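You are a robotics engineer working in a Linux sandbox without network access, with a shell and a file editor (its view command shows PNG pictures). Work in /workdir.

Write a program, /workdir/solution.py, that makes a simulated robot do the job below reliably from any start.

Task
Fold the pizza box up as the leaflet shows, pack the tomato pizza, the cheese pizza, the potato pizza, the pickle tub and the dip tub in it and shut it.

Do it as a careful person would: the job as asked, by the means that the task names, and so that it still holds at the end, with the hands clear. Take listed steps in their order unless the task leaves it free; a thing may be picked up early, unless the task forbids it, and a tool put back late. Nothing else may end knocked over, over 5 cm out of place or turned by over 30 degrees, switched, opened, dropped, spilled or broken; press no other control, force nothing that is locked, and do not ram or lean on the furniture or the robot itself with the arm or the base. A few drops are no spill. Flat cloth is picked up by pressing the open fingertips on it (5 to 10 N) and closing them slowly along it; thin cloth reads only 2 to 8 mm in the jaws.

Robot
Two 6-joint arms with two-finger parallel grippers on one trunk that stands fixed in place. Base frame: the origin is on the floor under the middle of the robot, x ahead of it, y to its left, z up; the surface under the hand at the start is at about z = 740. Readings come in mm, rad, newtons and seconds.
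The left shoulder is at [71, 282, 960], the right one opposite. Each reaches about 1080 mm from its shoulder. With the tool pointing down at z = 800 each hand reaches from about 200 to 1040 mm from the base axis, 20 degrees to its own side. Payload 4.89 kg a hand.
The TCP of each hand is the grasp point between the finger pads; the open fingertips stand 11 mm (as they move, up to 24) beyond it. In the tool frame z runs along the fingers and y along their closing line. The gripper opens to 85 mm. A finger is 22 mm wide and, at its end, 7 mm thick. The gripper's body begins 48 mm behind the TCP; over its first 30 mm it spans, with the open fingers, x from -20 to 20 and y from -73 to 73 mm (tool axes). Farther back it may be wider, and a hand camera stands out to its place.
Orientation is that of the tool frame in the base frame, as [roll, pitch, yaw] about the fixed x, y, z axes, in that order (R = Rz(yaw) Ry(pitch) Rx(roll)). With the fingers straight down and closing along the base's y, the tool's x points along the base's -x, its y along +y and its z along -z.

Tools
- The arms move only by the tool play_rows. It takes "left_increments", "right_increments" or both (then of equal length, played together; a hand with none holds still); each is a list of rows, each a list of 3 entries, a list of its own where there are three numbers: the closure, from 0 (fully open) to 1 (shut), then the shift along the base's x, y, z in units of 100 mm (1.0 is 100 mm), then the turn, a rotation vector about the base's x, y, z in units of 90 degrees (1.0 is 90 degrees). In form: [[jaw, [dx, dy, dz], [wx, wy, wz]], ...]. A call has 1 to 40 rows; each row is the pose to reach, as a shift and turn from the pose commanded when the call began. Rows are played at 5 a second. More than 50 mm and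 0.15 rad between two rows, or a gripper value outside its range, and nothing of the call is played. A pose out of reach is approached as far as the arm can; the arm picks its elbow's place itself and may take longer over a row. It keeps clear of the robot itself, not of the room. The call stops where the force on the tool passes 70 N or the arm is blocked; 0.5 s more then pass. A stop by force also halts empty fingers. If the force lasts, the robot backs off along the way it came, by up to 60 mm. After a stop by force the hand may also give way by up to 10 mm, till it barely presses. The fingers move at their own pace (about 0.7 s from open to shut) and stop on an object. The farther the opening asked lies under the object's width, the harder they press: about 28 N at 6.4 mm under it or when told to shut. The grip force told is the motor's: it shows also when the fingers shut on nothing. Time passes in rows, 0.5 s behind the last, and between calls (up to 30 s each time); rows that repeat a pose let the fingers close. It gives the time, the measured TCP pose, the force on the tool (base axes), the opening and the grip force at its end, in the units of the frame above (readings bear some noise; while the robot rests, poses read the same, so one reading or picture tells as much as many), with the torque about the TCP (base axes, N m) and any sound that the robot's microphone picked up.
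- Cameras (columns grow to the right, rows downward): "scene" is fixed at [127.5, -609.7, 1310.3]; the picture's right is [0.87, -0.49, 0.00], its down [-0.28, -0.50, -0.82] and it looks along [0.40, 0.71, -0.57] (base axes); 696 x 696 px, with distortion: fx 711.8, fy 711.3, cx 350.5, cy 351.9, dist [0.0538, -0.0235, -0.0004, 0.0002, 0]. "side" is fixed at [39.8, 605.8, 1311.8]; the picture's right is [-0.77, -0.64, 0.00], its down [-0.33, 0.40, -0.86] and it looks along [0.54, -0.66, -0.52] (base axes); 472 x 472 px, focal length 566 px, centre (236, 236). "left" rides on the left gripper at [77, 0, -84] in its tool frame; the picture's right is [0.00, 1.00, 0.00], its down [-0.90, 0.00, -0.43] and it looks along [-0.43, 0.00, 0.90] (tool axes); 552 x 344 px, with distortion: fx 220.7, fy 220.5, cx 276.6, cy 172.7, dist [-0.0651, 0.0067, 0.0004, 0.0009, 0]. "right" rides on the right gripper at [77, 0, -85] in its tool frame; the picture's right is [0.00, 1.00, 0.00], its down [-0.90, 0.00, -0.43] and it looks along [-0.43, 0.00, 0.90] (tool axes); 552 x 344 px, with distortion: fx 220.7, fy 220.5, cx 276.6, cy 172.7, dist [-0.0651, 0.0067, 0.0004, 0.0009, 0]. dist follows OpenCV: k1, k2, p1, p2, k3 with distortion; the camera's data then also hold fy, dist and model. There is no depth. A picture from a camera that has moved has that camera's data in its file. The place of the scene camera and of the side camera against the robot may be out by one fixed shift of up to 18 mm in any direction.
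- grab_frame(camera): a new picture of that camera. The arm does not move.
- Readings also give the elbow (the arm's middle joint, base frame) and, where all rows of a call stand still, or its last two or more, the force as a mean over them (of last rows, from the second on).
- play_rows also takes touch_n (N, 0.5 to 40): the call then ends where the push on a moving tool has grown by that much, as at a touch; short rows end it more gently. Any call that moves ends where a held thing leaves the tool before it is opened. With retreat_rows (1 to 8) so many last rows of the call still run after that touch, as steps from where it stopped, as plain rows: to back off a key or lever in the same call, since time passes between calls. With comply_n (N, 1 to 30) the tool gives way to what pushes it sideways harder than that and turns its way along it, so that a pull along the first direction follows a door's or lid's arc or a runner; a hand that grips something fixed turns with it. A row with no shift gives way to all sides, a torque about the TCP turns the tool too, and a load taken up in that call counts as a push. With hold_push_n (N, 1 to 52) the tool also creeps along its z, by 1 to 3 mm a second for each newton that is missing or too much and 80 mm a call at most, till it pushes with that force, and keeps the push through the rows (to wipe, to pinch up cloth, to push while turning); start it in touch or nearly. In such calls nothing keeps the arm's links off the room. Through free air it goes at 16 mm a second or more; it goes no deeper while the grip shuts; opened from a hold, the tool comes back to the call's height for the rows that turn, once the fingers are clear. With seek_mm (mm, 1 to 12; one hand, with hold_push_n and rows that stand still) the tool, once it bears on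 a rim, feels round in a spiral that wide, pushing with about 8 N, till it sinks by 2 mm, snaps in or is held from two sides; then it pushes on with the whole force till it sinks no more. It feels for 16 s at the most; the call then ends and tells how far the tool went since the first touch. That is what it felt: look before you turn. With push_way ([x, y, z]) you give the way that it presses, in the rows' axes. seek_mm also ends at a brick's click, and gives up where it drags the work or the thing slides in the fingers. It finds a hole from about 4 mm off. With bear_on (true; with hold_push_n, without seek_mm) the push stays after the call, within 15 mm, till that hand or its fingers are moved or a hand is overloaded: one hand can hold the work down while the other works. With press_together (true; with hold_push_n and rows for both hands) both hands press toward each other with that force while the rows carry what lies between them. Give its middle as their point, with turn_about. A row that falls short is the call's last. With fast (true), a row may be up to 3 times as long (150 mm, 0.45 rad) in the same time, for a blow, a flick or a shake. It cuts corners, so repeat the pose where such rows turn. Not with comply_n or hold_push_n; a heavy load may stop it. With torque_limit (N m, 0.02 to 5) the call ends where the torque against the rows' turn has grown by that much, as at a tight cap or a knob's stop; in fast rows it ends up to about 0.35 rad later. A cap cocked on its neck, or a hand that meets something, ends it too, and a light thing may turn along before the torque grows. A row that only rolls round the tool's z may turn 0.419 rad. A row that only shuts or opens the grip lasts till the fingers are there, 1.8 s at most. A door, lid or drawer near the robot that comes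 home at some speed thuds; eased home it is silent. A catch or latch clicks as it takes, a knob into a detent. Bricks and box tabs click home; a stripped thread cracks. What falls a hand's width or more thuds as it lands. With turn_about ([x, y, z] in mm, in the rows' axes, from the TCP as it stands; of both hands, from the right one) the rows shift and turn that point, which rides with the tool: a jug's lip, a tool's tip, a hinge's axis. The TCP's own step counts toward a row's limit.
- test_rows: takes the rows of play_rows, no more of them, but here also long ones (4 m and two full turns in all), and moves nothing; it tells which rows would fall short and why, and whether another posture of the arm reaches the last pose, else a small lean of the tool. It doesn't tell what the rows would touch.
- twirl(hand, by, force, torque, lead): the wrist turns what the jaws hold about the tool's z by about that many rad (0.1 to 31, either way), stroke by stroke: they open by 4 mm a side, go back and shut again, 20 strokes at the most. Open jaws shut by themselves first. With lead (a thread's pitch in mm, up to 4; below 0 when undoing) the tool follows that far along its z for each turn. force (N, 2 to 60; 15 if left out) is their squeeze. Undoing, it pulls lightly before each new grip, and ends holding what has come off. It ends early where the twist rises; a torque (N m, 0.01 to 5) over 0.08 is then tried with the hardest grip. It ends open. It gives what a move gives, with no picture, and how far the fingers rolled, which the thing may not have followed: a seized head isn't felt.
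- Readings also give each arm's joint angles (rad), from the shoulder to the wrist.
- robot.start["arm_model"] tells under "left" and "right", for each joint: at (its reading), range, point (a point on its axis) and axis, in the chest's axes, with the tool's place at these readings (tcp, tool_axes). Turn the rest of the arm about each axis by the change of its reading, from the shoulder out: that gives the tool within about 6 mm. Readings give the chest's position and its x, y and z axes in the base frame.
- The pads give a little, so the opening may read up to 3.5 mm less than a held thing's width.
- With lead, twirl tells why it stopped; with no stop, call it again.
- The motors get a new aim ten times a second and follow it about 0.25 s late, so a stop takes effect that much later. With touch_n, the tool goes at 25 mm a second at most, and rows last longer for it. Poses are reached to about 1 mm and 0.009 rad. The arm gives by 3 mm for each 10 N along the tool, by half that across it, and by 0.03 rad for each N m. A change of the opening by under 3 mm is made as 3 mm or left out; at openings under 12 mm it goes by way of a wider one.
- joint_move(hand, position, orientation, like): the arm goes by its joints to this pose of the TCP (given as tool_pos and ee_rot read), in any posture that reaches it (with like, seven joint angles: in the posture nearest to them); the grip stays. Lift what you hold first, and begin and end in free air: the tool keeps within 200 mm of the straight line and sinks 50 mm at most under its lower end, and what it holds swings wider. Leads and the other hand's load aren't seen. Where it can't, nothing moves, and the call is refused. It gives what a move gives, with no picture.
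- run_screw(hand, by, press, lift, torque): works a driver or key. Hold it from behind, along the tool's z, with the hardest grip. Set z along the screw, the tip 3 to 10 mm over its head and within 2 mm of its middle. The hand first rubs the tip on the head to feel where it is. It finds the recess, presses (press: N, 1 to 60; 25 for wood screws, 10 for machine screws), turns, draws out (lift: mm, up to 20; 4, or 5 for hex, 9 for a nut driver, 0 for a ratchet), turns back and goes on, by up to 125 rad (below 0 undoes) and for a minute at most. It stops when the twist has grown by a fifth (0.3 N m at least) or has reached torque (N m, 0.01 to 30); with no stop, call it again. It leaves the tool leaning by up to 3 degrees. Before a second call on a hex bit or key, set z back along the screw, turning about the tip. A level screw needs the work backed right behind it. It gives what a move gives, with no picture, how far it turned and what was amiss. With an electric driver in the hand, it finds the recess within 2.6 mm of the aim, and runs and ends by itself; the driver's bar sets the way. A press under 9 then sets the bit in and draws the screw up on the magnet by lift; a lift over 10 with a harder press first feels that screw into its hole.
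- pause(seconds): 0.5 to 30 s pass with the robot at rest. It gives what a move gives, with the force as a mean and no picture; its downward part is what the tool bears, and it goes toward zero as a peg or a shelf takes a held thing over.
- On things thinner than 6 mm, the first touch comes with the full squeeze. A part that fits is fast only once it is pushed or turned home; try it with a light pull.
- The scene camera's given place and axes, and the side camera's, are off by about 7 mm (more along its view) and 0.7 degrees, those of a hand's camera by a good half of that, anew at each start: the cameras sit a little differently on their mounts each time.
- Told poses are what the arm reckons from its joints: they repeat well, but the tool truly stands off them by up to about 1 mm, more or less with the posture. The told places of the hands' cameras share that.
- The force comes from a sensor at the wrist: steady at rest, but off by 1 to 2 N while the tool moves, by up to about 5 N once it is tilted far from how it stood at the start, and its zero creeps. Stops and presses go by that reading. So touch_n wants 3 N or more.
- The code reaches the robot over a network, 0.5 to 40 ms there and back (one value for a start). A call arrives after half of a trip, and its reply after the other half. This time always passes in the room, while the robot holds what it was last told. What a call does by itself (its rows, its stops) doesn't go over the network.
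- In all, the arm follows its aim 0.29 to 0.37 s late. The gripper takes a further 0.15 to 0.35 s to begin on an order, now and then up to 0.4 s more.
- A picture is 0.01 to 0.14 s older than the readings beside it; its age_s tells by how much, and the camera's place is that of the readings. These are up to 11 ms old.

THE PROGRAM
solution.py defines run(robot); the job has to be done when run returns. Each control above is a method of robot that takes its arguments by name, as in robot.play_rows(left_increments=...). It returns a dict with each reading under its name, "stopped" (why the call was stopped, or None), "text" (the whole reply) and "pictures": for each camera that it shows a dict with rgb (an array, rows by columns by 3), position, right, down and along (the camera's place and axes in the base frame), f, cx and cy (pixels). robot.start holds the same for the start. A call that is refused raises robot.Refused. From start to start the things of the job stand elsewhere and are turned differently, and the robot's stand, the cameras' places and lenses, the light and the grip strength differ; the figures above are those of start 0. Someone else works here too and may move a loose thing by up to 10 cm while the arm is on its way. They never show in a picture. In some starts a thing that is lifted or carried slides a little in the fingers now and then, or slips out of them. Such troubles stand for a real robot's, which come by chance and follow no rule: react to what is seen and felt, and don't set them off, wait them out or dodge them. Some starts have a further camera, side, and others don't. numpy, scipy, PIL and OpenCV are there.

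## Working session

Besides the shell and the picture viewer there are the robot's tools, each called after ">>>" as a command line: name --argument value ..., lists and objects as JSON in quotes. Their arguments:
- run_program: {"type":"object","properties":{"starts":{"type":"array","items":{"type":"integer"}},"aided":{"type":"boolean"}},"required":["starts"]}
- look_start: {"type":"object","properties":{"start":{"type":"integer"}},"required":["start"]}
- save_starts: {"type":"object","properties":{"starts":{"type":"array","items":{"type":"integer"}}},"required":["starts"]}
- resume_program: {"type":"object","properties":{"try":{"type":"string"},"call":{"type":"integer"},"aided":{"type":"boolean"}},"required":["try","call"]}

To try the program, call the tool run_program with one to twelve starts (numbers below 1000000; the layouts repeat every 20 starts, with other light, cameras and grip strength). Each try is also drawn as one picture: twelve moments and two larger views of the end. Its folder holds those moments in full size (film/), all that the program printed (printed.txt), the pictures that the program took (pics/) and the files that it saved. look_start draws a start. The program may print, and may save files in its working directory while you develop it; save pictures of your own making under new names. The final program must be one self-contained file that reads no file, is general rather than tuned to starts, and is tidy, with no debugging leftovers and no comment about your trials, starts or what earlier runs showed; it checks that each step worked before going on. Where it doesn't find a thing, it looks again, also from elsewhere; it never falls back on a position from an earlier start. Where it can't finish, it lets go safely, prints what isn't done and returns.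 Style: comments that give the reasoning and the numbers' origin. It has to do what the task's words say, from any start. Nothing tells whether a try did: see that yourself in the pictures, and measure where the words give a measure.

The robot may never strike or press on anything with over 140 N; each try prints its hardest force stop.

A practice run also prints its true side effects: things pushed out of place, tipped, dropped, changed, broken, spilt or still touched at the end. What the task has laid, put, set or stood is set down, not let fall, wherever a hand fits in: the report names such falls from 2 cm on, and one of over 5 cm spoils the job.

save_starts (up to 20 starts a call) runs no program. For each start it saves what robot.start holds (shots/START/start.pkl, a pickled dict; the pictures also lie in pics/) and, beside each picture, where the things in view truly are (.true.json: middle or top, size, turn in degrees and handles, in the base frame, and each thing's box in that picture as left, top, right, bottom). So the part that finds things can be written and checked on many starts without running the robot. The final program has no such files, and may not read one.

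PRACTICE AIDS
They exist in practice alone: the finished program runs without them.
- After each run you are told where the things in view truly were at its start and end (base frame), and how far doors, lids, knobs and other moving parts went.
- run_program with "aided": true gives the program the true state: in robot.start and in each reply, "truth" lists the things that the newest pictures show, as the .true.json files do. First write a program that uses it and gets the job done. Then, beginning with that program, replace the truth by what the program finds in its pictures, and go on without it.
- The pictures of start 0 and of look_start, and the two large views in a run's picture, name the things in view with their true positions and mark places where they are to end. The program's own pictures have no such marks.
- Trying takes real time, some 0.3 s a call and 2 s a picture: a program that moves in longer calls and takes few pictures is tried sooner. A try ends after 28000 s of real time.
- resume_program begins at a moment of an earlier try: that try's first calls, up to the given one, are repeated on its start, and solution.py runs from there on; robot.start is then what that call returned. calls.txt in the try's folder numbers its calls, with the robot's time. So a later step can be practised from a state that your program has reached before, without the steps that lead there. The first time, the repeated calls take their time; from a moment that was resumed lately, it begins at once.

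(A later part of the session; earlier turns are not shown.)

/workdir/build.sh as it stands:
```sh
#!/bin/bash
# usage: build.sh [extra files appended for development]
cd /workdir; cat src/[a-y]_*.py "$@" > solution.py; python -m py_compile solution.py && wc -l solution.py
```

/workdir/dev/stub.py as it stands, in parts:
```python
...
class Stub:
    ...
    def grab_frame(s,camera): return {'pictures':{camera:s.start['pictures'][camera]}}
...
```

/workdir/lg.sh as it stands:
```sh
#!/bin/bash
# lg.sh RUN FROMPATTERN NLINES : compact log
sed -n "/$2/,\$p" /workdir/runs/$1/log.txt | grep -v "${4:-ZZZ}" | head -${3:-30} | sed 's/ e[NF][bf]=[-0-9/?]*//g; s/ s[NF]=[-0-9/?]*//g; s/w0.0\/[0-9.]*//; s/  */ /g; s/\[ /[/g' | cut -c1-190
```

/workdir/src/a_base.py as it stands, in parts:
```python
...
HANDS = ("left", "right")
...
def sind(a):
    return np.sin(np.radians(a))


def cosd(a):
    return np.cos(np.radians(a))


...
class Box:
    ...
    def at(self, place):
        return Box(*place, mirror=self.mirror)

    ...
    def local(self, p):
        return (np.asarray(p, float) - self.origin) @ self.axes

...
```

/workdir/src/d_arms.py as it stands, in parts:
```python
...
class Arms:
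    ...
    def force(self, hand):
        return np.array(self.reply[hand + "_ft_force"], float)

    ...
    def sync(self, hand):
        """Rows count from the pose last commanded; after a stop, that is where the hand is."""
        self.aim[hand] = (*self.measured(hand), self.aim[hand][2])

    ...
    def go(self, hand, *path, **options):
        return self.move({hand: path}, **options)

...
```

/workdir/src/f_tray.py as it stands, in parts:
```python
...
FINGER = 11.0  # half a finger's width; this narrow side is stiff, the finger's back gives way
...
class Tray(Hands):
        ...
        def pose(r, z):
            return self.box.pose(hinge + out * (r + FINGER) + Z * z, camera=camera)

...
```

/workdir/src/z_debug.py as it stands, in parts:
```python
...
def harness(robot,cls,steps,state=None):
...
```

```bash
cd /workdir && cat runs/056_start4/log.txt | cut -c1-170 | head -120
```

```text
82 171 STEP fold_front
83 172   brace l [ -3.2 -16.3   4. ] F[-0.8  1.5 42.7] w0.0/30.8  
84 173   release l [  0.8 -17.5  25.5] F[0.1 0.4 0.3] w0.0/30.5  
85 175   withdraw l [  -0.2 -210.   200.6] F[ 0.1  0.8 -0.4] w0.0/30.8  
86 179   hold r [ 0.1 30.   7.1] F[0.1 0.2 1. ] w0.0/32.4  
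87 181   hold r [-0.  29.9  2.9] F[12.2  4.9 48.4] w0.0/32.1  
88 184   look l [  -9.5 -150.   231.1] F[ 0.2  0.3 -0.3] w85.1/0.0 hold [12.   4.3 50. ] 
89 184 SEE [571.5  69.9 181. ] err [ 0.5 -2.1  0. ] n=164 0.97 sN=84/88 eNf=88/87 eNb=88/85 sF=84/87 eFf=88/89 eFb=88/86
90 188   fold_front l [  -0.7 -175.5  159.6] F[-0.1  0.5  0.8] w0.0/32.4 hold [12.   4.6 49.8] 
91 189   brace r [-1.7 30.5  3. ] F[ 0.7  9.1 48.7] w0.0/32.0  
92 191   start_fold l [  -0.2 -192.3   29.9] F[0.  0.4 0. ] w0.0/32.4 hold [ 0.5  8.4 47.6] 
93 193   start_fold l [  -0.9 -212.3    3.7] F[ 0.4  0.6 -0.3] w0.0/31.9 hold [ 0.5  8.4 47.8] 
94 194   start_fold l [  -0.5 -212.1    0.8] F[-0.6  0.6  1.2] w0.0/32.0 hold [ 0.5  8.1 47.7] touch
95 196   start_fold l [  -0.1 -209.5    1.3] F[ 0.1  0.4 -0.1] w0.0/32.2 hold [ 0.6  8.  47.4] 
96 197   start_fold l [  -0.  -206.9    1.8] F[-0.2 -1.2 -0.8] w0.0/32.3 hold [ 0.4  8.  47.8] touch
97 199   start_fold l [   0.  -206.5    0.7] F[  1.4 -15.8   1.7] w0.0/29.9 hold [ 0.4  8.1 47.4] 
98 200   start_fold l [   0.1 -206.5    0.6] F[  0.9 -11.9   1. ] w0.0/30.0 hold [ 0.5  8.5 47.6] 
99 202   start_fold l [   0.3 -183.5   40.3] F[-0.1 -4.9  2.2] w0.0/29.5 hold [ 0.4  8.  47.6] 
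100 203   start_fold l [   0.4 -211.    42.6] F[ 0.1  0.6 -0.3] w0.0/32.9 hold [ 0.4  7.7 47.5] 
101 204   brace r [-1.7 30.2  3. ] F[-1.   3.1 50. ] w0.0/32.4  
102 208   rise l [   0.4 -117.9   91.8] F[ 0.3 -1.3 -0.3] w0.0/29.8 hold [-1.1  2.7 48.8] 
103 209   roll_front l [   0.  -192.4   59.3] F[0.4 0.3 0. ] w0.0/32.5 hold [-0.8  3.  49.2] 
104 213   rise l [  0.1 -95.   72.2] F[-0.  -1.7  0. ] w0.0/30.1 hold [-0.9  2.5 49. ] 
105 216   roll_front l [ -0.3 -79.   57.1] F[ 1.2 -2.   3.9] w0.0/29.4 hold [-1.1  2.6 48.8] 
106 219   roll_front l [ -0.  -51.7  37.8] F[0.  0.7 3.8] w0.0/30.3 hold [-1.1  2.6 48.9] 
107 220   brace r [-1.6 31.5  3.1] F[ -3.1 -14.5  48.3] w0.0/31.8  
108 222   brace r [-1.6 31.6  3. ] F[  1.7 -13.8  51.8] w0.0/32.0  
109 223   tuck_front l [ -0.3 -54.3   9.9] F[1.4 2.9 1.6] w0.0/29.4 hold [  1.4 -13.8  50.5] 
112 223       true front=89 top=98 inner=57 eNf=90 eNb=85 sF=90 eFf=90 eFb=86 [ 0.5 -0.8 -0. ]
113 226   tuck_front l [ -0.4 -61.7  17.6] F[0.2 1.8 0.4] w0.0/32.3 hold [-0.8 -0.5  2.2] ! stopped in row 9 (right hand): the force on the tool passed its limit at 70 N 
114 227   let_go r [-1.4 54.1 41.2] F[ 0.5 -0.1  0.2] w0.0/0.0  
115 229   let_go r [ -1.6  54.7 227.9] F[0.3 0.4 0.1] w0.0/0.1  
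116 231   withdraw r [  0.  329.2 280. ] F[ 1.2 -0.   0. ] w0.0/0.1  
117 233   let_go l [  0.2 -55.1  62. ] F[ 0.1  0.5 -0.8] w0.0/32.1  
118 234   let_go l [  1.1 -55.6 230.3] F[ 0.3  0.6 -0.7] w0.0/31.9  
119 238   withdraw l [   0.4 -209.4  279.7] F[ 0.5  0.3 -0.2] w0.0/32.1  
120 241   hold r [-0.1 29.4  8.7] F[0.4 0.2 0.9] w0.0/0.1  
121 243   hold r [-1.  30.6  2.3] F[11.5  7.7 48.2] w1.9/6.6  
122 246   look l [ -10.5 -150.1  229.8] F[ 0.2 -0.1  0.1] w85.1/0.0 hold [10.5  6.5 50.2] 
123 246 SEE [573.6  91.6 181.3] err [ 1.6 -4.4 -0.7] n=179 0.95 front=47/51 top=45/? inner=50/? sN=86/90 eNf=88/87 eNb=88/85 sF=87/90 eFf=88/89 eFb=88/86
124 249   fold_front l [  -0.2 -174.8  159.8] F[0.5 0.6 0.3] w0.0/30.4 hold [ 9.2  5.8 49.7] 
125 255   rise l [  0.8 -55.2  48.7] F[-0.8  0.   1. ] w0.0/30.4 hold [ 8.3  5.2 49.1] 
126 257   roll_front l [  0.6 -52.1  41.8] F[ 0.2  1.  11.1] w0.0/29.6 hold [ 7.8  4.5 48.9] 
127 258   brace r [ 0.5 50.1  1.9] F[ -0.9 -12.9  49.2] w3.3/11.0  
128 260   tuck_front l [  1.3 -54.    9.6] F[ 0.3  3.7 -0.5] w0.0/29.2 hold [ -0.7 -12.5  48.9] 
131 260       true front=87 top=81 inner=69 eNf=90 eNb=85 sF=91 eFf=90 eFb=85 [ 0.5 -4.4  0.7]
132 263   tuck_front l [  1.5 -74.6  20.7] F[ 0.9 19.9 -1.2] w0.0/30.5 hold [ -0.5 -13.2  48.8] 
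133 265   tuck_front l [  0.2 -75.3  12.7] F[-0.3 19.5 10.8] w0.0/29.9 hold [ -1.1 -13.2  48.2] 
134 266   tuck_front l [  0.8 -61.1  74.2] F[ 0.6  0.3 -0.5] w0.0/30.9 hold [ -0.7 -11.2  48.5] 
137 266       true front=90 top=70 inner=107 sN=91 eNf=90 eNb=85 eFf=90 eFb=85 [ 0.5 -4.4  0.7]
138 268   brace r [ 0.6 50.7  1.8] F[-0.6 -1.8 50.2] w3.7/11.3  
139 270   seat_tabs l [  0.2 -79.6  58.5] F[ 0.5  0.7 -0.1] w0.0/30.5 hold [-0.9 -1.9 49. ] 
140 272   seat_tabs l [ -0.1 -78.3  52.5] F[ 5.7  1.2 25.3] w0.0/29.2 hold [-2.2 -2.4 48.1] 
141 273   seat_tabs l [  0.5 -79.3  77.4] F[ 0.9  0.3 -0.8] w0.0/30.5 hold [-0.7 -1.9 49.2] 
142 277   look l [ -10.4 -150.1  230.1] F[ 0.4  0.5 -0.5] w84.7/0.1 hold [-0.9 -1.8 49. ] 
143 277 SEE [573.2  93.9 181.5] err [ 0.2 -2.1 -0.5] n=144 0.94 front=90/90 top=90/70 inner=90/106 sN=88/91 eNf=88/? eNb=88/85 sF=88/91 eFf=88/? eFb=88/85
144 280   fold_front l [  -0.4 -175.1  159.9] F[0.1 0.7 0. ] w0.0/28.4 hold [-0.4 -1.4 49.4] 
145 282   tuck_front l [ -0.1 -48.8  29.4] F[ 0.   0.4 -0.5] w0.0/28.2 hold [ 1.   0.7 49.5] 
146 284   brace r [ 0.4 53.5  1.9] F[ -2.  -14.3  49.4] w3.7/11.6  
147 285   tuck_front l [ -0.5 -55.3   9.3] F[ 0.4  0.6 -0.2] w0.0/28.8 hold [ -2.4 -13.6  48.3] 
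150 285       true front=90 top=70 inner=106 eNf=90 eNb=85 sF=91 eFf=90 eFb=85 [ 0.1 -1.1  0.5]
151 288   tuck_front l [  0.3 -73.7  18.1] F[-0.8 23.8 -9.7] w0.0/30.1 hold [ -1.4 -13.4  48.6] 
152 290   tuck_front l [ -0.4 -73.9  13. ] F[ 1.6 21.2  9.7] w0.0/29.8 hold [ -2.4 -13.8  48.2] 
153 291   tuck_front l [ -0.  -62.5  74.7] F[ 0.4  0.4 -0.9] w0.0/28.9 hold [ -1.4 -11.9  48.5] 
156 291       true front=90 top=78 inner=101 sN=91 eNf=90 eNb=85 eFf=90 eFb=85 [ 1.1 -1.1  0.5]
157 293   brace r [ 0.6 54.3  1.7] F[ 1.5  0.9 50.3] w3.7/11.8  
158 294   seat_tabs l [ -0.3 -80.1  57.9] F[-0.1  0.8  0.3] w0.0/28.7 hold [ 0.8  0.8 49.3] 
159 296   seat_tabs l [ -0.5 -79.5  52.1] F[ 5.9  0.8 25.1] w0.0/29.7 hold [-0.3 -0.1 48.5]  heard: click, click
160 297   seat_tabs l [  0.3 -80.3  76.5] F[ 0.5  0.3 -0.3] w0.0/29.2 hold [ 0.9  0.6 49.5] 
161 301   look l [ -10.2 -149.7  230. ] F[ 0.4  0.2 -0.6] w85.1/0.1 hold [ 1.   0.7 49.6] 
162 301 SEE [573.1  92.9 181.5] err [ 1.1 -2.1 -0.5] n=144 0.94 front=90/89 top=90/90 inner=90/89 sN=88/91 eNf=88/? eNb=88/85 sF=88/91 eFf=88/? eFb=88/85
```

```bash
cd /workdir && for r in 053_start6 054_start6; do echo == $r; grep -n "tuck_front\|true\|seat_tabs\|roll_front" runs/$r/log.txt | tail -22 | sed 's/ e[NF][bf]=[-0-9/?]*//g; s/ s[NF]=[-0-9/?]*//g; s/w0.0\/[0-9.]*//; s/  */ /g; s/\[ /[/g' | cut -c1-150; done; for s in 11 10 18 4 27 65; do echo == $s; grep "tuck_front" runs/055_start$s/log.txt | head -4 | sed 's/w0.0\/[0-9.]*//; s/  */ /g; s/\[ /[/g' | cut -c1-150; done
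```

```text
== 053_start6
12:91 179 true [-0.2 0.2 -0.2]
14:95 180 true [-0.2 0.2 -0.2]
19:102 186 true [-0.2 0.2 -0.2]
23:108 190 true top=26 inner=35 [-0.2 0.2 -0.2]
27:114 194 true front=2 top=13 inner=18 [-0.2 0.2 -0.2]
29:118 196 true front=28 top=22 inner=28 [-0.2 0.2 -0.2]
31:122 197 true front=58 top=20 inner=26 [-0.2 0.2 -0.2]
33:126 199 true front=88 top=17 inner=22 [-0.2 0.2 -0.2]
35:130 201 true front=90 top=40 inner=33 [-0.2 0.2 -0.2]
37:134 202 true front=90 top=71 inner=33 [-0.2 0.2 -0.2]
39:138 203 true front=90 top=91 inner=32 [-0.2 0.2 -0.2]
42:143 207 true front=90 top=98 inner=55 [-0.2 0.2 -0.2]
44:147 208 true front=89 top=80 inner=88 [-0.2 0.2 -0.2]
46:151 210 true front=90 top=73 inner=107 [-0.2 0.2 -0.2]
49:154 213 seat_tabs l [-0.8 -80.2 58.2] F[-0.3 1. 0.8] hold [1.8 -0.3 50.5] 
50:155 216 seat_tabs l [-0.8 -78.6 51.3] F[5.2 1.3 24.6] hold [0. -1.4 49.2] heard: click, click
51:156 216 seat_tabs l [-0.5 -79.8 76.3] F[0.1 0.7 0.1] hold [0.3 -0.9 49.4] 
== 054_start6
12:91 179 true [-0. 0.3 -0.2]
14:95 181 true [-0. 0.3 -0.2]
19:102 186 true [-0. 0.3 -0.2]
22:107 189 true front=2 top=14 inner=46 [-0. 0.3 -0.2]
26:113 194 true front=4 top=4 inner=25 [-0. 0.3 -0.2]
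28:117 195 true front=27 top=11 inner=39 [-0. 0.3 -0.2]
30:121 196 true front=55 top=11 inner=37 [-0. 0.3 -0.2]
32:125 199 true front=25 top=2 inner=20 [-0. 0.3 -0.2]
34:129 200 true front=46 top=5 inner=26 [-0. 0.3 -0.2]
36:133 202 true front=70 top=6 inner=27 [-0. 0.3 -0.2]
38:137 203 true front=88 top=6 inner=27 [-0. 0.3 -0.2]
40:141 205 true front=91 top=16 inner=41 [-0. 0.3 -0.2]
42:145 206 true front=91 top=38 inner=44 [-0. 0.3 -0.2]
44:149 208 true front=90 top=48 inner=41 [-0. 0.3 -0.2]
46:153 210 true front=90 top=59 inner=41 [-0. 0.3 -0.2]
48:157 211 true front=90 top=83 inner=41 [-0. 0.3 -0.2]
52:163 215 true front=90 top=98 inner=57 [-0. 0.3 -0.2]
54:167 217 true front=89 top=79 inner=89 [-0. 0.3 -0.2]
56:171 218 true front=90 top=74 inner=107 [-0. 0.3 -0.2]
59:174 222 seat_tabs l [-0.5 -80.5 58.5] F[-0.9 0.6 0.9] hold [1.1 -1.6 49.5] 
60:175 224 seat_tabs l [-0.7 -79.1 51.5] F[3.2 1.2 24.2] hold [0.2 -2.3 49. ] heard: click, click
61:176 226 seat_tabs l [0.2 -80.6 76.6] F[-1.3 0.1 -0.4] hold [1.5 -1.6 49.8] 
== 11
== 10
== 18
== 4
== 27
== 65
```

```bash
cd /workdir && sed -n 50,58p runs/054_start6/log.txt | cut -c1-150; for s in 11 10 18 4 27 65; do echo == $s; grep -A5 -m1 "roll_front" runs/055_start$s/log.txt >/dev/null; awk '/roll_front/{n++} n>=2' runs/055_start$s/log.txt | head -9 | tail -7| sed 's/w0.0\/[0-9.]*//; s/  */ /g; s/\[ /[/g' | cut -c1-130; done; ls dev/keep; grep -n "corner" dev/keep/f_tray_053.py
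```

```text
159 214   brace r [-2.5 31.2  2.8] F[ -0.6 -10.6  48.9] w0.0/20.5  
160 215   fold_front l [ -0.9 -54.2  11.2] F[-0.7  3.6  3.5] w0.0/15.4 hold [  0.3 -11.3  48.5] 
163 215       true front=90 top=98 inner=57 eNf=90 eNb=86 sF=90 eFf=90 eFb=86 [-0.   0.3 -0.2]
164 217   fold_front l [ -1.1 -65.5  13.4] F[-0.6 20.5  5. ] w0.0/15.0 hold [ -0.4 -12.1  47.4] 
167 217       true front=89 top=79 inner=89 eNf=90 eNb=86 sF=90 eFf=90 eFb=86 [-0.   0.3 -0.2]
168 218   fold_front l [ -1.1 -73.5  13.8] F[-1.9 18.3  3.2] w0.0/15.0 hold [  0.1 -12.7  48.8] 
171 218       true front=90 top=74 inner=107 eNf=90 eNb=86 sF=90 eFf=90 eFb=86 [-0.   0.3 -0.2]
172 220   fold_front l [ -0.6 -61.9  75.5] F[-0.7  0.7 -0.1] w0.0/20.4 hold [  0.1 -10.9  49. ] 
173 221   brace r [-2.4 31.   2.8] F[ 0.2 -1.5 50.2] w0.0/20.4  
== 11
== 10
== 18
== 4
== 27
== 65
aided_038.py
f_tray_052.py
f_tray_053.py
```

```bash
cd /workdir && for s in 11 10 18 4 27 65; do echo == $s; grep -A3 -m1 "brace . .*F\[.*-1[0-9]\.[0-9] *[45]" <(sed -n '/STEP fold_front/,$p' runs/055_start$s/log.txt) | sed 's/w0.0\/[0-9.]*//; s/  */ /g; s/\[ /[/g' | cut -c1-150; done; sed -n '/def fold_front/,/def fold_sides/p' dev/keep/f_tray_053.py | tail -42
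```

```text
== 11
96 201 brace l [-3. 30.5 3. ] F[-2.6 -12.4 48.3] 
97 202 brace l [-3.1 30.6 2.9] F[0.4 -9.9 51.6] 
98 206 fold_front r [-0.6 -72.6 14. ] F[-1.2 19.5 3.7] hold [1.7 -14. 51. ] 
99 207 fold_front r [0.2 -62.3 74.6] F[0.5 0.1 -0.6] hold [1.6 -12.6 51. ] 
== 10
121 247 brace r [-0.6 30.9 2.5] F[-1.4 -11.8 48.5] 
122 250 fold_front l [0.3 -80.2 10.9] F[-0.2 -0.6 -0.9] hold [-0.4 -11.5 47.3] 
123 251 fold_front l [0. -61.8 75.4] F[0.8 -0.1 -0.8] hold [-0.4 -11.1 47.4] 
124 253 brace r [-0.6 31.3 2.5] F[-0.8 0.9 50.7] 
== 18
101 205 brace r [-1.8 30.5 2.8] F[-0.5 -14.1 51.6] 
102 208 fold_front l [-0.6 -73.4 13.4] F[-1.9 16.5 3.6] hold [-0.7 -14.4 50.6] 
103 210 fold_front l [-0.1 -62.2 74.2] F[-0.5 -0.2 0.7] hold [-0.7 -12.6 50.7] 
104 211 brace r [-1.8 30.9 2.8] F[1.4 3.3 50.2] 
== 4
107 221 brace r [-1.7 30.1 3.1] F[-2.7 -10.6 49. ] 
108 222 brace r [-1.6 30.1 3. ] F[0.1 -12.2 51.7] 
109 225 fold_front l [-0.3 -64.9 12.7] F[0.4 2. 1.6] hold [1. 3.8 8.2] ! stopped in row 12 (right hand): the force on the tool passed its limit at 70 
110 226 let_go r [-1.9 51.9 41.4] F[0.2 0.2 0. ] 
== 27
102 218 brace r [-1.5 29.7 2.9] F[-0.4 -12.8 50.9] 
103 221 fold_front l [-0.5 -73.9 13.1] F[0.7 16.1 3.2] hold [-1.8 -11.2 50.4] 
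104 224 fold_front l [0.1 -61.7 74.7] F[0.1 0.3 -1.5] hold [-1.2 -10. 50.4] 
105 225 brace r [-1.4 29.7 2.9] F[0.5 -3.9 49.5] 
== 65
121 246 brace r [0.2 53.6 0.8] F[-2.1 -10.2 47.6] w6.0/9.5 
122 250 fold_front l [-1. -79.9 11.1] F[-0.7 -0.4 0. ] hold [-0.9 -7.3 48.1] 
123 251 fold_front l [-0.5 -62.3 75. ] F[-0.5 -0.5 -0.6] hold [-1.4 -7.4 48. ] 
124 252 brace r [0.2 53.9 0.7] F[2.3 -1.1 51.2] w6.8/19.0 
                             FINGER if knee <= 90 else -FINGER)

        def tuck(angle, radius, lean=10):
            # The tabs scrape over the base; they only slide if the wall is pushed low down.
            bears = (np.array([0, -84.7, 50.4]) + radius * np.array([0, cosd(angle), -sind(angle)])
                     + CARD / 2 * np.array([0, sind(angle), cosd(angle)]))
            return self.box.pose(bears + FINGER * np.array([0, cosd(lean), -sind(lean)]),
                                 np.array([0, -sind(lean), -cosd(lean)]), -Y)

        def act(attempt):
            front, knee = self.folds["front"], self.folds["top"] + self.folds["inner"]
            if 2 * front + knee < 17:
                front, knee = 0, rest_angle(48)
                if self.start_fold(hand, TOP_HINGE * Y, -Y, TOP_HINGE - FRONT_EDGE, 12, 56, -Y) is None:
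                    return
            else:
                arms.go(hand, (rise(front, knee, 11, 12)[0] + 70 * Z, rise(front, knee, 11)[1], 0.0))
            entry = rise(front, knee, 11, 12)
            arms.go(hand, (entry[0] + 25 * Z, entry[1]), entry, *[
                rise(front + u * (86 - front), knee + min(1, 3 * u) * 20, 11 - 6 * u ** 2)
                for u in np.linspace(0, 1, 14)], step=20)
            arms.go(hand, *[roll(k, 43 if k <= 90 else np.interp(k, [110, 128], [21, 25]))
                            for k in range(48, 129, 8)], step=8)
            self.brace(12 * Y)
            arms.go(hand, tuck(45, 32, 3), tuck(53, 39, 7), *[tuck(*step) for step in (
                (60, 43), (66, 43), (72, 42), (78, 41), (84, 39.5), (90, 38.5), (95, 38), (101, 38))],
                SAME, SAME, step=8)
            arms.go(hand, tuck(70, 34), self.box.pose((0, -62, 75), camera=-Y), step=20)
            self.brace(np.zeros(3))
            self.seat_tabs()

        self.until("lock the front wall", done, act, tries=FRONT_TRIES)

    def seat_tabs(self):
        """25 N on the wall's top clicks both tabs into their slots."""
        hand, arms = self.front, self.arms
        arms.go(hand, self.box.pose((0, -80, 75), camera=-Y), self.box.pose((0, -80, 58), camera=-Y))
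        arms.go(hand, *[SAME] * 8, hold_push_n=25, push_way=[0, 0, -1])
        arms.go(hand, (arms.aim[hand][0] + 35 * Z,))
        arms.sync(hand)

    def fold_sides(self):
```

```bash
cd /workdir && head -c 600 runs/056_start4/calls.txt; echo; sed -n 108,112p runs/056_start4/calls.txt | cut -c1-150; cat > dev/x_tuck.py <<'E'
class Exp(Tray):
    def setup(s):
        for h in HANDS: s.arms.sync(h)
        s.spy.grab_frame(camera='scene'); tb=s.spy.T['pizza box']
        s.box=s.box.at([*tb['centre'][:2],tb['yaw']%360]); s.holder=s.lid; s.hold_push=50; s.hold_zero=np.zeros(3)
        s.arms.aim['left']=(*s.arms.aim['left'][:2],0.0); s.arms.aim['right']=(*s.arms.aim['right'][:2],0.0)
    def corner(s,y,z,lean=10):
        return s.box.pose(np.array([0, y + FINGER * cosd(lean), z - FINGER * sind(lean)]),np.array([0, -sind(lean), -cosd(lean)]), -Y)
    def quick(s):
        s.spy.grab_frame(camera='left'); T=dict(s.spy.T); s.spy.grab_frame(camera='scene'); T.update(s.spy.T)
        s.L('     true',[round(T.get(k,{}).get('now',-1)) for k in ('front wall','wall top','inner wall')],s.box.local(T['pizza box']['centre'])[:2])
    def t1(s):
        h=s.front; a=s.arms; s.quick()
        y=-66
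        while y>-92:
            y-=2; a.go(h,s.corner(y,11.5)); s.L('cmd',y); s.quick()
            if s.force(h)[1]>23: break
        for z in (14,17,20):
            a.go(h,s.corner(y,z)); s.L('cmd',y,z); s.quick()
E
cat > exp.sh <<'E'
#!/bin/bash
# usage: exp.sh RUNDIR STATE FILE step,step  -> experiment class Exp from FILE
cd /workdir; f=runs/$1/state_$2.txt
echo -e "FINE.update(${5:-dict()})
def run(robot): harness(robot,Exp,'$4'.split(','),'$(sed -n 2p $f)')" > dev/r_resume.py
./build.sh src/z_debug.py $3 dev/r_resume.py; echo call $(sed -n 1p $f)
E
chmod +x exp.sh; ./exp.sh 055_start4 fold_front dev/x_tuck.py setup,t1
```

```text
1 2.0 s play_rows
2 2.0 s grab_frame
3 2.0 s grab_frame
4 11.5 s play_rows
5 11.5 s grab_frame
6 11.6 s grab_frame
7 14.7 s play_rows
8 14.8 s grab_frame
9 14.8 s grab_frame
10 17.9 s play_rows
11 18.0 s grab_frame
12 18.0 s grab_frame
13 22.1 s play_rows
14 26.0 s play_rows
15 27.9 s play_rows
16 30.9 s play_rows
17 30.9 s grab_frame
18 32.6 s play_rows
19 35.3 s play_rows
20 37.0 s play_rows
21 38.8 s play_rows
22 39.9 s play_rows
23 42.0 s play_rows
24 43.3 s play_rows
25 44.5 s play_rows
26 46.2 s play_rows
27 47.5 s play_rows
28 48.9 s play_rows
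29 50.0 s play_rows
30 56.3 s play_rows
31 
108 221.5 s play_rows
109 223.4 s play_rows
110 223.5 s grab_frame
111 223.5 s grab_frame
112 223.6 s grab_frame
1035 solution.py
call 82
```

>>> resume_program --try "056_start4" --call 109 --aided true

```text
start 4: the program ran to its end; ended at 240 s after 51 calls; force stops 0; side effects: pz box is still touched; pz box inner is still touched; picture: runs/057_start4/film.png
truly, at the start (base frame, mm): pizza box middle [573.0, 74.0, 741.0], turned -179.0 degrees; tomato pizza middle [774.0, 33.0, 750.0], turned 125.0 degrees; pizza box inside top [573.0, 72.0, 743.0], turned -179.0 degrees; cheese pizza middle [790.0, -258.0, 750.0], turned 56.0 degrees; potato pizza middle [772.0, 156.0, 750.0], turned 110.0 degrees; pickle tub middle [729.0, 255.0, 750.0], turned -178.0 degrees; dip tub middle [765.0, -143.0, 750.0], turned 103.0 degrees; pizza box inner wall middle [569.0, 245.0, 741.0], turned to 0.0 degrees (shut 90.0, open 0.0); pizza box left lid wing middle [679.0, -154.0, 741.0], turned to 0.0 degrees (shut 90.0, open 0.0); pizza box wall top middle [569.0, 218.0, 741.0], turned to -0.0 degrees (shut 90.0, open 0.0); pizza box lid middle [578.0, -154.0, 741.0], turned to 0.0 degrees (shut 90.0, open 0.0); pizza box lid flap middle [581.0, -260.0, 741.0], turned to 0.0 degrees (shut 90.0, open 0.0); pizza box front wall middle [570.0, 190.0, 741.0], turned to -0.0 degrees (shut 90.0, open 0.0); pizza box left front ear middle [681.0, 194.0, 741.0], turned to -0.0 degrees (shut 90.0, open 0.0); pizza box left back ear middle [687.0, -39.0, 741.0], turned to 0.0 degrees (shut 90.0, open 0.0); pizza box back wall middle [576.0, -43.0, 741.0], turned to -0.0 degrees (shut 90.0, open 0.0)
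truly, at the end (base frame, mm): pizza box middle [571.0, 73.0, 741.0], turned -178.0 degrees; tomato pizza middle [774.0, 33.0, 750.0], turned 125.0 degrees; pizza box inside top [571.0, 71.0, 743.0], turned -178.0 degrees; cheese pizza middle [790.0, -258.0, 750.0], turned 56.0 degrees; potato pizza middle [772.0, 156.0, 750.0], turned 110.0 degrees; pickle tub middle [729.0, 255.0, 750.0], turned -178.0 degrees; dip tub middle [765.0, -143.0, 750.0], turned 103.0 degrees; pizza box inner wall middle [569.0, 158.0, 768.0], turned to 106.9 degrees (shut 90.0, open 0.0); pizza box front wall middle [568.0, 164.0, 766.0], turned to 89.8 degrees (shut 90.0, open 0.0); pizza box wall top middle [569.0, 161.0, 792.0], turned to 73.3 degrees (shut 90.0, open 0.0); pizza box right front ear middle [511.0, 159.0, 766.0], turned to 89.6 degrees (shut 90.0, open 0.0); pizza box left back ear middle [632.0, -16.0, 766.0], turned to 85.8 degrees (shut 90.0, open 0.0); pizza box back wall middle [574.0, -44.0, 742.0], turned to 0.4 degrees (shut 90.0, open 0.0); pizza box right back ear middle [514.0, -19.0, 766.0], turned to 85.3 degrees (shut 90.0, open 0.0); pizza box left side middle [657.0, 75.0, 766.0], turned to 90.1 degrees (shut 90.0, open 0.0); pizza box right side middle [484.0, 70.0, 766.0], turned to 89.9 degrees (shut 90.0, open 0.0)
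truly, parts that move: pizza box inner wall turns from 90 (shut) to 0 (open) degrees: 0 at the start, 0 to 108.5 on the way, 106.9 at the end; pizza box left lid wing turns from 90 (shut) to 0 (open) degrees: 0 at the start, 0 to 0 on the way, 0 at the end; pizza box wall top turns from 90 (shut) to 0 (open) degrees: -0 at the start, -0 to 97.5 on the way, 73.3 at the end; pizza box lid turns from 90 (shut) to 0 (open) degrees: 0 at the start, -0.2 to 0 on the way, -0.2 at the end; pizza box lid flap turns from 90 (shut) to 0 (open) degrees: 0 at the start, 0 to 0 on the way, 0 at the end; pizza box front wall turns from 90 (shut) to 0 (open) degrees: -0 at the start, -0 to 90.6 on the way, 89.8 at the end; pizza box left front ear turns from 90 (shut) to 0 (open) degrees: -0 at the start, -0 to 92.1 on the way, 89.6 at the end; pizza box left back ear turns from 90 (shut) to 0 (open) degrees: 0 at the start, 0 to 85.8 on the way, 85.8 at the end
ALL DONE 133 calls
```

```bash
cd /workdir && sed 's/w0.0\/[0-9.]*//; s/  */ /g; s/\[ /[/g' runs/057_start4/log.txt | cut -d' ' -f3- | paste - - - | cut -c1-170
```

```text
STEP setup	STEP t1	true [89, 98, 57] [0. 0.]
t1 l [-0.4 -56.1 9. ] F[-0.5 5.5 0. ] hold [1.8 -13.4 51.7] 	cmd -68	true [89, 97, 62] [0. 0.]
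t1 l [-0.3 -56.9 8.9] F[-1.2 8.6 -0.2] hold [2. -13.5 51.8] 	cmd -70	true [89, 97, 62] [0. 0.]
t1 l [-0.3 -57. 9. ] F[-1.8 12.9 -0.5] hold [2.1 -13.6 52. ] 	cmd -72	true [89, 96, 63] [0. 0.]
t1 l [-0.3 -57.8 9.3] F[-1.1 18. -0.4] hold [1.9 -13.7 51.8] 	cmd -74	true [89, 94, 66] [0. 0.]
t1 l [-0.3 -60.4 10.2] F[0.6 15.5 0.9] hold [1.7 -14.1 51.9] 	cmd -76	true [89, 87, 76] [0. 0.]
t1 l [-0.2 -61.9 10.4] F[-0.3 17.1 1.2] hold [1.6 -13.9 51.8] 	cmd -78	true [89, 83, 82] [0. 0.]
t1 l [-0.3 -63.9 10.9] F[1. 17.2 1.3] hold [1.4 -14.1 51.6] 	cmd -80	true [89, 78, 90] [0. 0.]
t1 l [-0.2 -65.4 10.9] F[2. 19.3 3. ] hold [1.4 -14. 51.8] 	cmd -82	true [89, 76, 95] [0. 0.]
t1 l [-0.2 -67.1 11. ] F[2. 19. 3.1] hold [1.2 -14.1 51.7] 	cmd -84	true [89, 72, 100] [0. 0.]
t1 l [-0.4 -69.6 11. ] F[2. 16.9 3.2] hold [1.3 -13.7 51.7] 	cmd -86	true [90, 70, 106] [0. 0.]
t1 l [-0.2 -72.3 10.6] F[0.3 15.9 3. ] hold [1.2 -13.8 51.5] 	cmd -88	true [90, 72, 108] [0. 0.]
t1 l [-0.2 -72.5 10.6] F[-1. 20.1 -0.2] hold [1.7 -14.3 51.8] 	cmd -90	true [90, 73, 107] [0. 0.]
t1 l [-0.2 -72.6 10.6] F[-0.2 26.6 -0.8] hold [1.2 -14.6 51.8] 	cmd -92	true [90, 74, 106] [0. 0.]
t1 l [-0.2 -72.7 10.6] F[-1.3 27.4 -5.6] hold [1.8 -14.8 51.8] 	cmd -92 14	true [90, 74, 106] [0. 0.]
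t1 l [0. -72.9 10.6] F[-3.1 28. -12.5] hold [1.9 -15.8 50.7] 	cmd -92 17	true [90, 74, 106] [0. 0.]
t1 l [0.5 -73.1 12.8] F[-1.4 26.3 -13.5] hold [1.9 -16.3 50. ] 	cmd -92 20	true [90, 73, 107] [-0. -1.]
```

```bash
cd /workdir && ./lg.sh 055_start10 "STEP fold_front" 60 "start_fold\|withdraw\|look" | cut -c1-130 | head -42; ./lg.sh 055_start65 "STEP fold_front" 90 "withdraw\|look" | cut -c1-130 | head -40
```

```text
77 160 STEP fold_front
78 162 brace l [-1.7 -16.8 3.1] F[0.7 3.1 43.9] 
79 163 brace l [-1.7 -16.9 3. ] F[-1.4 -1.6 43.1] 
80 164 release l [3. -16. 25.9] F[0.2 -0. 0.1] 
82 169 hold r [0. 29.5 7.6] F[-1.1 -0. 1.3] 
83 171 hold r [0.1 29.4 2.7] F[7.5 6.7 50.4] 
85 173 SEE [440.7 60.7 163. ] err [0.7 -0.3 0. ] n=162 0.97 front=1/0
86 175 brace r [-1. 30.2 2.7] F[-0.9 8.1 49.6] 
97 192 brace r [-1.1 29.9 2.7] F[0.4 4.1 48.9] 
98 197 fold_front l [-0.4 -194.6 57.2] F[0.2 -0. -0.2] hold [0.5 1.5 47. ] 
99 200 fold_front l [-0.3 -95.5 73.6] F[0. -2.2 -0.5] hold [0.3 1.4 47.3] 
100 203 fold_front l [-0.3 -78.4 54.9] F[0.9 0.3 8.7] hold [-0.1 1. 46.6] 
101 206 fold_front l [-0.8 -52.3 38. ] F[-0.1 0.3 4.5] hold [0. 1. 47.] 
102 207 brace r [-1.1 29.9 2.8] F[-0.2 -9.3 49.3] 
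103 211 fold_front l [-0.4 -71.6 14.4] F[0.8 22.9 7.3] hold [-0.6 -14.4 46.3] 
104 212 fold_front l [-0.1 -62.3 74.9] F[0.5 -0.2 -1.2] hold [-1. -12.1 47. ] 
105 213 brace r [-1. 29.2 2.5] F[-0.8 1.3 50.5] 
106 214 seat_tabs l [0.6 -80.1 57.5] F[0.8 -0.4 0.4] hold [0.8 1.1 49.3] 
107 217 seat_tabs l [-0.6 -79.5 51. ] F[6.2 0.7 26.6] hold [-0.8 0.5 48.6] 
108 218 seat_tabs l [-0.1 -80.3 76.2] F[0.3 -0.4 -0.9] hold [-0.6 1. 48.7] 
109 219 seat_tabs l [48.5 -80. 59. ] F[0.2 -0.2 0.3] hold [0.2 1.5 49.1] 
110 221 seat_tabs l [47.8 -78.2 52.2] F[8.3 1.3 34.1] hold [-1.1 0.1 48.2] 
111 222 seat_tabs l [48.7 -80. 75.2] F[0.3 -0. -0.4] hold [-1.5 1.1 48.3] 
112 224 seat_tabs l [-48.4 -79.3 57.7] F[0.4 -0.8 0.4] hold [0.1 0.9 49.3] 
113 226 seat_tabs l [-48.1 -78.1 52.4] F[8.1 0.8 31.7] hold [-1.4 0.3 48.3] 
114 228 seat_tabs l [-48.8 -79.7 75. ] F[-0.1 0.1 0.1] hold [0.1 0.9 49.3] 
116 232 SEE [441.8 62.2 162.8] err [0.8 -0.8 -0.2] n=138 0.95 front=50/50 top=56/? inner=45/58
117 236 fold_front l [0.3 -112.1 134.2] F[-0.3 -0.3 -0.1] hold [0.1 0.7 49.3] 
118 239 fold_front l [-0.6 -82. 51. ] F[1.8 -6.7 11.2] hold [-0.5 0.7 49. ] 
119 242 fold_front l [-0.1 -78.8 52.9] F[1.7 -1.8 4. ] hold [-0.1 0.6 49. ] 
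120 245 fold_front l [0. -52.6 36.7] F[0.2 -0.4 0. ] hold [0.5 0.9 49.3] 
121 247 brace r [-0.6 30.9 2.5] F[-1.4 -11.8 48.5] 
122 250 fold_front l [0.3 -80.2 10.9] F[-0.2 -0.6 -0.9] hold [-0.4 -11.5 47.3] 
123 251 fold_front l [0. -61.8 75.4] F[0.8 -0.1 -0.8] hold [-0.4 -11.1 47.4] 
124 253 brace r [-0.6 31.3 2.5] F[-0.8 0.9 50.7] 
125 254 seat_tabs l [-0.4 -80. 58.3] F[-0.5 0. 0.1] hold [0.6 1.2 49.6] 
126 256 seat_tabs l [0.5 -79.6 52.2] F[6.1 0.5 26. ] hold [-0.7 0.1 48.7] 
127 257 seat_tabs l [0.8 -79.9 77.8] F[-0.1 -0.6 -0.6] hold [-0.6 0.8 48.4] 
128 258 seat_tabs l [47.9 -80.3 58. ] F[0. -0.1 0. ] hold [0. 1.3 49.3] 
129 260 seat_tabs l [47.2 -79.5 53. ] F[7.5 1.2 31.8] hold [-0.9 0.5 48.4] 
130 261 seat_tabs l [47.7 -80.2 76.4] F[-0.2 -0.4 -0.9] hold [-0.4 0.5 48.7] 
131 263 seat_tabs l [-47.7 -80.3 57.2] F[-0.4 0.5 0. ] hold [0.2 1.4 49.1] 
80 164 STEP fold_front
81 166 brace l [-2.9 -19.6 2.4] F[0.5 2.3 44.6] 
82 167 release l [-0.6 -21.8 24.6] F[-0.1 0.9 -0.9] 
84 172 hold r [0.2 30.6 8.3] F[-1.4 0.4 1.1] 
85 174 hold r [-0.2 30.7 1.9] F[11.6 2.5 50.6] 
87 176 SEE [505.2 93.8 195.6] err [-0.8 1.8 0.6] n=165 0.97
88 178 brace r [-1. 33.9 2. ] F[-0.8 7.1 47.6] 
89 179 brace r [-1. 33.8 1.9] F[0. 11.2 50. ] 
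90 183 start_fold l [0.4 -191.5 29.9] F[-0.4 -0.2 0.4] hold [1.8 10. 49.1] 
91 184 start_fold l [-0.3 -211.4 3.7] F[0.1 -0.1 0.1] hold [1.6 11. 49.2] 
92 186 start_fold l [-0.4 -211.2 -0.5] F[0.1 -0.7 2.9] hold [1.5 10.5 48.7] touch
93 187 start_fold l [0.4 -209.6 0.5] F[-0.4 -0.5 -0.2] hold [1.5 10.5 48.5] 
94 189 start_fold l [0.7 -205. 0.8] F[-0.4 -1.3 -0.2] hold [1.4 10.3 48.9] touch
95 190 start_fold l [-0.3 -205. -0.2] F[2.2 -18.7 3.9] hold [1.4 10.7 48.8] 
96 191 start_fold l [-0.3 -204.9 -0.2] F[2.2 -14.8 3.1] hold [1.2 10.8 48.7] 
97 192 start_fold l [-0.4 -204.9 -0.2] F[1.6 -14.6 0.6] hold [1.4 10.7 48.9] 
98 194 start_fold l [-0.5 -182.2 42.1] F[0.9 -9.7 7.7] hold [1.3 10.5 48.8] 
99 195 start_fold l [-0.1 -211.7 42.5] F[-0.6 -0. -0.4] hold [1.6 10.3 48.8] 
100 196 brace r [-1.2 33.1 2.2] F[-2.6 1.9 48.9] 
101 201 fold_front l [-0.3 -194.5 57.5] F[-0.6 -0.2 -0.1] hold [-1.4 1.8 48.3] 
102 204 fold_front l [-0.2 -95.6 73.4] F[-0.8 -2.1 0. ] hold [-1.4 1.1 48.1] 
103 207 fold_front l [-0.4 -78.7 55.7] F[1.5 -1.7 9.3] hold [-2. 1.2 47.8] 
104 210 fold_front l [-1.1 -51.9 37.9] F[-0.8 0.6 4.2] hold [-1.7 0.8 48.1] 
105 211 brace r [-1.2 33.2 2.2] F[-0.3 -9.9 51.8] 
106 214 fold_front l [-1.3 -63.3 12.1] F[-0.6 1.3 1.2] hold [1.3 2.9 8.2] ! stopped in row 12 (right hand): the force on the tool 
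107 215 let_go r [-1.2 55.5 40.6] F[-1.2 -0.5 -0.4] 
108 217 let_go r [-1.1 55.5 227.5] F[-1.4 -1. -0.3] 
110 220 let_go l [-1.2 -56.8 56. ] F[-0.6 -0.7 0.1] 
111 221 let_go l [-1.6 -56.2 230.1] F[-0.7 -0.2 -0.3] 
113 227 hold r [-0.1 29.8 8.2] F[-0.5 0.4 -0.2] 
114 229 hold r [-0.8 31.8 1. ] F[9.5 6.8 48.4] w3.6/5.8 
116 231 SEE [501.5 115.7 195.7] err [0.5 -0.3 -0.3] n=150 0.93 front=49/? top=51/? inner=45/44
117 236 fold_front l [-0.2 -115.3 136.9] F[-0.6 -0.7 -0.2] hold [8.9 3.5 51.2] 
118 239 fold_front l [-0.4 -79.9 52.8] F[1.8 -1.7 10.8] hold [7.6 3.4 50.1] 
119 242 fold_front l [-0.8 -78.8 52.7] F[-0.7 -0.4 2.8] hold [7.2 3.2 50.3] 
120 245 fold_front l [-0.4 -53.5 36.3] F[-0.7 -0.2 0.2] hold [6.7 2.8 50. ] 
121 246 brace r [0.2 53.6 0.8] F[-2.1 -10.2 47.6] w6.0/9.5 
122 250 fold_front l [-1. -79.9 11.1] F[-0.7 -0.4 0. ] hold [-0.9 -7.3 48.1] 
123 251 fold_front l [-0.5 -62.3 75. ] F[-0.5 -0.5 -0.6] hold [-1.4 -7.4 48. ] 
124 252 brace r [0.2 53.9 0.7] F[2.3 -1.1 51.2] w6.8/19.0 
```

```bash
cd /workdir
cat dev/stub.py dev/stub_patch.py dev/layout.py dev/ana.py; cat dev/vis.py
```

```text
"""dry run: python dev/stub.py CLASS step,step starts..."""
import sys,json,glob,pickle
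exec(''.join(open(f).read() for f in sorted(glob.glob('/workdir/src/[a-y]_*.py'))))
np.set_printoptions(precision=2,suppress=True,linewidth=200)
def truth(s):
    T={}
    for k in (s,s+20,s+40,s+60):
        for f in glob.glob(f'/workdir/shots/{k}/pics/*.true.json'):
            for t in json.load(open(f))['things']: T.setdefault(t['name'],t)
    return T
class Arm:
    def __init__(s,m):
        k=[0,1,3,4,5,6]; s.q0=np.array(m['at'])[k]; s.q=s.q0.copy(); s.rng=np.array(m['range'])[k]; s.P=np.array(m['point'])[k]+[0,0,960]; s.A=unit(np.array(m['axis'])[k]); s.tcp=np.array(m['tcp'])+[0,0,960]; s.R=np.array(m['tool_axes']).T
    def fk(s,q):
        R=np.eye(3); t=np.zeros(3); P=[];A=[]
        Qs=Rotation.from_rotvec(s.A*(q-s.q0)[:,None]).as_matrix()
        for p,a,Q in zip(s.P,s.A,Qs):
            P.append(R@p+t); A.append(R@a); t=R@(p-Q@p)+t; R=R@Q
        return R@s.tcp+t,R@s.R,np.array(P),np.array(A)
    def ik(s,p,R):
        q=s.q.copy()
        for i in range(25):
            c,C,P,A=s.fk(q); e=np.r_[p-c,300*Rotation.from_matrix(R@C.T).as_rotvec()]
            if np.linalg.norm(e)<.5: break
            J=np.c_[np.cross(A,c-P),300*A].T; d=np.linalg.solve(J.T@J+20*np.eye(6),J.T@e); q=np.clip(q+d*min(1,.3/np.abs(d).max()),*s.rng.T)
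        s.q=q; s.J=P; s.c=c; s.C=C; return np.linalg.norm(e)
def segdist(a,b,c,d):
    u=np.linspace(0,1,7)[:,None]; return np.linalg.norm((a+u*(b-a))[:,None]-(c+u*(d-c))[None],axis=2).min()
class Stub:
    class Refused(Exception): pass
    def __init__(s,n):
        s.start=pickle.load(open(f'/workdir/shots/{n}/start.pkl','rb')); s.r=dict(s.start); s.arm={h:Arm(s.start['arm_model'][h]) for h in HANDS}; s.T=truth(n); s.t=0; s.bad={}; s.step=''; s.worst={}
        b=s.T['pizza box']; s.box=Box(*b['centre'][:2],b['yaw'])
        for h in HANDS: s.arm[h].ik(s.arm[h].tcp,s.arm[h].R)
    def note(s,k,v):
        f=sys._getframe(2)
        while f and f.f_code.co_name in ('go','move','play_rows','bear'): f=f.f_back
        s.worst[k]=min(s.worst.get(k,(1e9,)),(round(float(v),2),f.f_code.co_qualname.replace('.<locals>','').split('.',1)[-1]+':%d'%f.f_lineno))
    def play_rows(s,**kw):
        r=s.r=dict(s.r,stopped=None,text=''); base={h:(np.array(r[h+'_tool_pos']),Rotation.from_euler('xyz',r[h+'_ee_rot'])) for h in HANDS}
        n=max(len(kw.get(h+'_increments',[])) for h in HANDS); assert 1<=n<=40; s.t+=.2*n+.6; last={h:(np.zeros(3),Rotation.identity()) for h in HANDS}
        for i in range(n):
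            for h in HANDS:
                if h+'_increments' not in kw: continue
                j,d,w=kw[h+'_increments'][i]; d=100*np.array(d); W=Rotation.from_rotvec(np.array(w)*np.pi/2)
                assert np.linalg.norm(d-last[h][0])<=50 and (W*last[h][1].inv()).magnitude()<=.15 and 0<=j<=1; last[h]=d,W
                p=base[h][0]+d; R=W*base[h][1]; a=s.arm[h]; e=a.ik(p,R.as_matrix())
                s.note('err',-e); s.note('limit',np.min(np.minimum(a.q-a.rng[:,0],a.rng[:,1]-a.q))); s.note('wristx',min(a.J[4][0],a.J[5][0])); s.note('wrist5',abs(np.sin(a.q[4]))); s.note('axis',np.hypot(*(a.J[4]-a.J[0])[:2])); s.note('wristz',min(a.J[3][2],a.J[4][2])-740)
                r[h+'_tool_pos']=list(p); r[h+'_ee_rot']=list(R.as_euler('xyz')); r[h+'_width']=max(85*(1-j),s.gap if j>.99 else 0)
                if 'hold_push_n' in kw: r[h+'_ft_force']=[0,0,kw['hold_push_n']]
                else: r[h+'_ft_force']=[0,0,0]
            a,b=s.arm.values(); S=lambda a:[(a.J[3],a.J[4]),(a.J[4],a.J[5]),(a.J[5],a.c-110*a.C[:,2])]
            s.note('arms',min(segdist(*u,*v) for u in S(a) for v in S(b)))
        if 'touch_n' in kw and s.touch: r['stopped']='as much'
        return r
    gap=0; touch=True
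    def pause(s,seconds): s.t+=seconds; return s.r
    def grab_frame(s,camera): return {'pictures':{camera:s.start['pictures'][camera]}}
if __name__=='__main__':
    for n in map(int,sys.argv[3:]):
        r=Stub(n); j=globals()[sys.argv[1]](r)
        exec(open('/workdir/dev/stub_patch.py').read())
        for st in sys.argv[2].split(','): getattr(j,st)()
        print(n,'t=%.0f'%r.t,' '.join('%s %s@%s'%(k,*v) for k,v in r.worst.items() if v[0]<{'err':-1,'limit':.25,'wristx':230,'wrist5':.35,'axis':230,'arms':150,'wristz':150}[k]))
j.box=r.box; j.front,j.lid=HANDS[::-1] if j.box.mirror else HANDS
class F:
    def support(s,*a): return 100,1.
def see(views,guesses=({},),free=None,**kw):
    j.folds={**j.folds,**guesses[-1 if j.after else 0]}; return F()
j.see=see; j.after=False
def until(what,done,act,tries=4):
    j.after=False; done(); act(0); j.after=True; done()
j.until=until
sf=j.start_fold
j.start_fold=lambda *a: sf(*a) or 0.
import numpy as np
from scipy.optimize import minimize
r=np.array([29,29,29,22,22.])
def marg(v):
    P=v[:15].reshape(5,3); m=[]
    for i,(x,y,f) in enumerate(P):
        u=np.array([np.cos(f),np.sin(f)]); w=np.array([-u[1],u[0]]); c=np.array([x,y])
        m+=[76-r[i]-abs(x),76-r[i]-abs(y-1.7)]
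        for a,b in ((r[i]+4+22,12),(r[i]+4+13,11)):
            for s in(-1,1):
                for t in(-1,1):
                    q=c+s*a*u+t*b*w; m+=[84.9-abs(q[0]),q[1]+83.2,86.8-q[1]]
        for k in range(i):
            d=P[k,:2]-c; m.append(np.hypot(*d)-r[i]-r[k])
            a=abs(d@u); b=abs(d@w)
            m.append(np.hypot(max(r[i]-a,a-r[i]-17,0),max(b-11,0))-r[k])
    return np.array(m)
rng=np.random.default_rng(0); out=[]
for it in range(150):
    v=np.c_[rng.uniform(-45,45,(5,2)),rng.uniform(0,np.pi,5)].ravel()
    R=minimize(lambda v:-v[15],np.r_[v,-20],constraints={'type':'ineq','fun':lambda v:marg(v)-v[15]},method='SLSQP',options={'maxiter':80})
    out.append((marg(R.x).min(),R.x[:15].reshape(5,3)))
out.sort(key=lambda o:-o[0])
for m,P in out[:6]: P=P.copy(); P[:,2]=np.degrees(P[:,2])%180; print(round(m,1),np.round(P).astype(int).tolist())
"""helpers: load the program's library + a run's pictures"""
import sys,json,glob,pickle,base64,re
exec(''.join(open(f).read() for f in sorted(glob.glob('/workdir/src/[a-y]_*.py'))))
exec(open('/workdir/dev/vis.py').read())
np.set_printoptions(precision=2,suppress=True,linewidth=200)
def state(f): return pickle.loads(base64.b64decode(open(f).read().split('\n')[1]))
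import numpy as np, cv2, pickle, json, glob
def project(pic,P):
    P=np.asarray(P,float)-np.asarray(pic['position'])
    z=P@np.asarray(pic['along']); x=P@np.asarray(pic['right'])/z; y=P@np.asarray(pic['down'])/z
    if 'dist' in pic:
        k1,k2,p1,p2,k3=pic['dist']; r=x*x+y*y; g=1+r*(k1+r*(k2+r*k3))
        x,y=x*g+2*p1*x*y+p2*(r+2*x*x),y*g+p1*(r+2*y*y)+2*p2*x*y
    u=np.stack([pic['cx']+pic['f']*x,pic['cy']+pic.get('fy',pic['f'])*y],-1)
    u[z<=1]=-1e4
    return u
def ortho(pic,x0=230,x1=930,y0=-500,y1=550,res=2.5,z=742):
    xs=np.arange(x1,x0,-res); ys=np.arange(y1,y0,-res)
    G=np.stack(np.broadcast_arrays(xs[:,None],ys[None,:],float(z)),-1)
    u=project(pic,G).astype(np.float32)
    return cv2.remap(pic['rgb'],u[...,0],u[...,1],cv2.INTER_LINEAR)
def load(f):
    p=json.load(open(f[:-4]+'.json')); p['rgb']=cv2.imread(f)[...,::-1].copy(); return p
def start(s): return pickle.load(open(f'/workdir/shots/{s}/start.pkl','rb'))
def save(f,im): cv2.imwrite(f,np.ascontiguousarray(im[...,::-1]))
def tile(ims,n):
    h=max(i.shape[0] for i in ims); w=max(i.shape[1] for i in ims)
    W=np.zeros((h*((len(ims)+n-1)//n),w*n,3),np.uint8)
    for k,i in enumerate(ims): W[k//n*h:k//n*h+i.shape[0],k%n*w:k%n*w+i.shape[1]]=i
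    return W
def sheet(files,n,out='/workdir/pics/v.png',scale=1,crop=None):
    ims=[cv2.imread(f)[...,::-1] for f in files]
    if crop: ims=[i[crop[1]:crop[3],crop[0]:crop[2]] for i in ims]
    save(out,tile([cv2.resize(i,None,fx=scale,fy=scale,interpolation=cv2.INTER_CUBIC if scale>1 else cv2.INTER_AREA) for i in ims],n))
```

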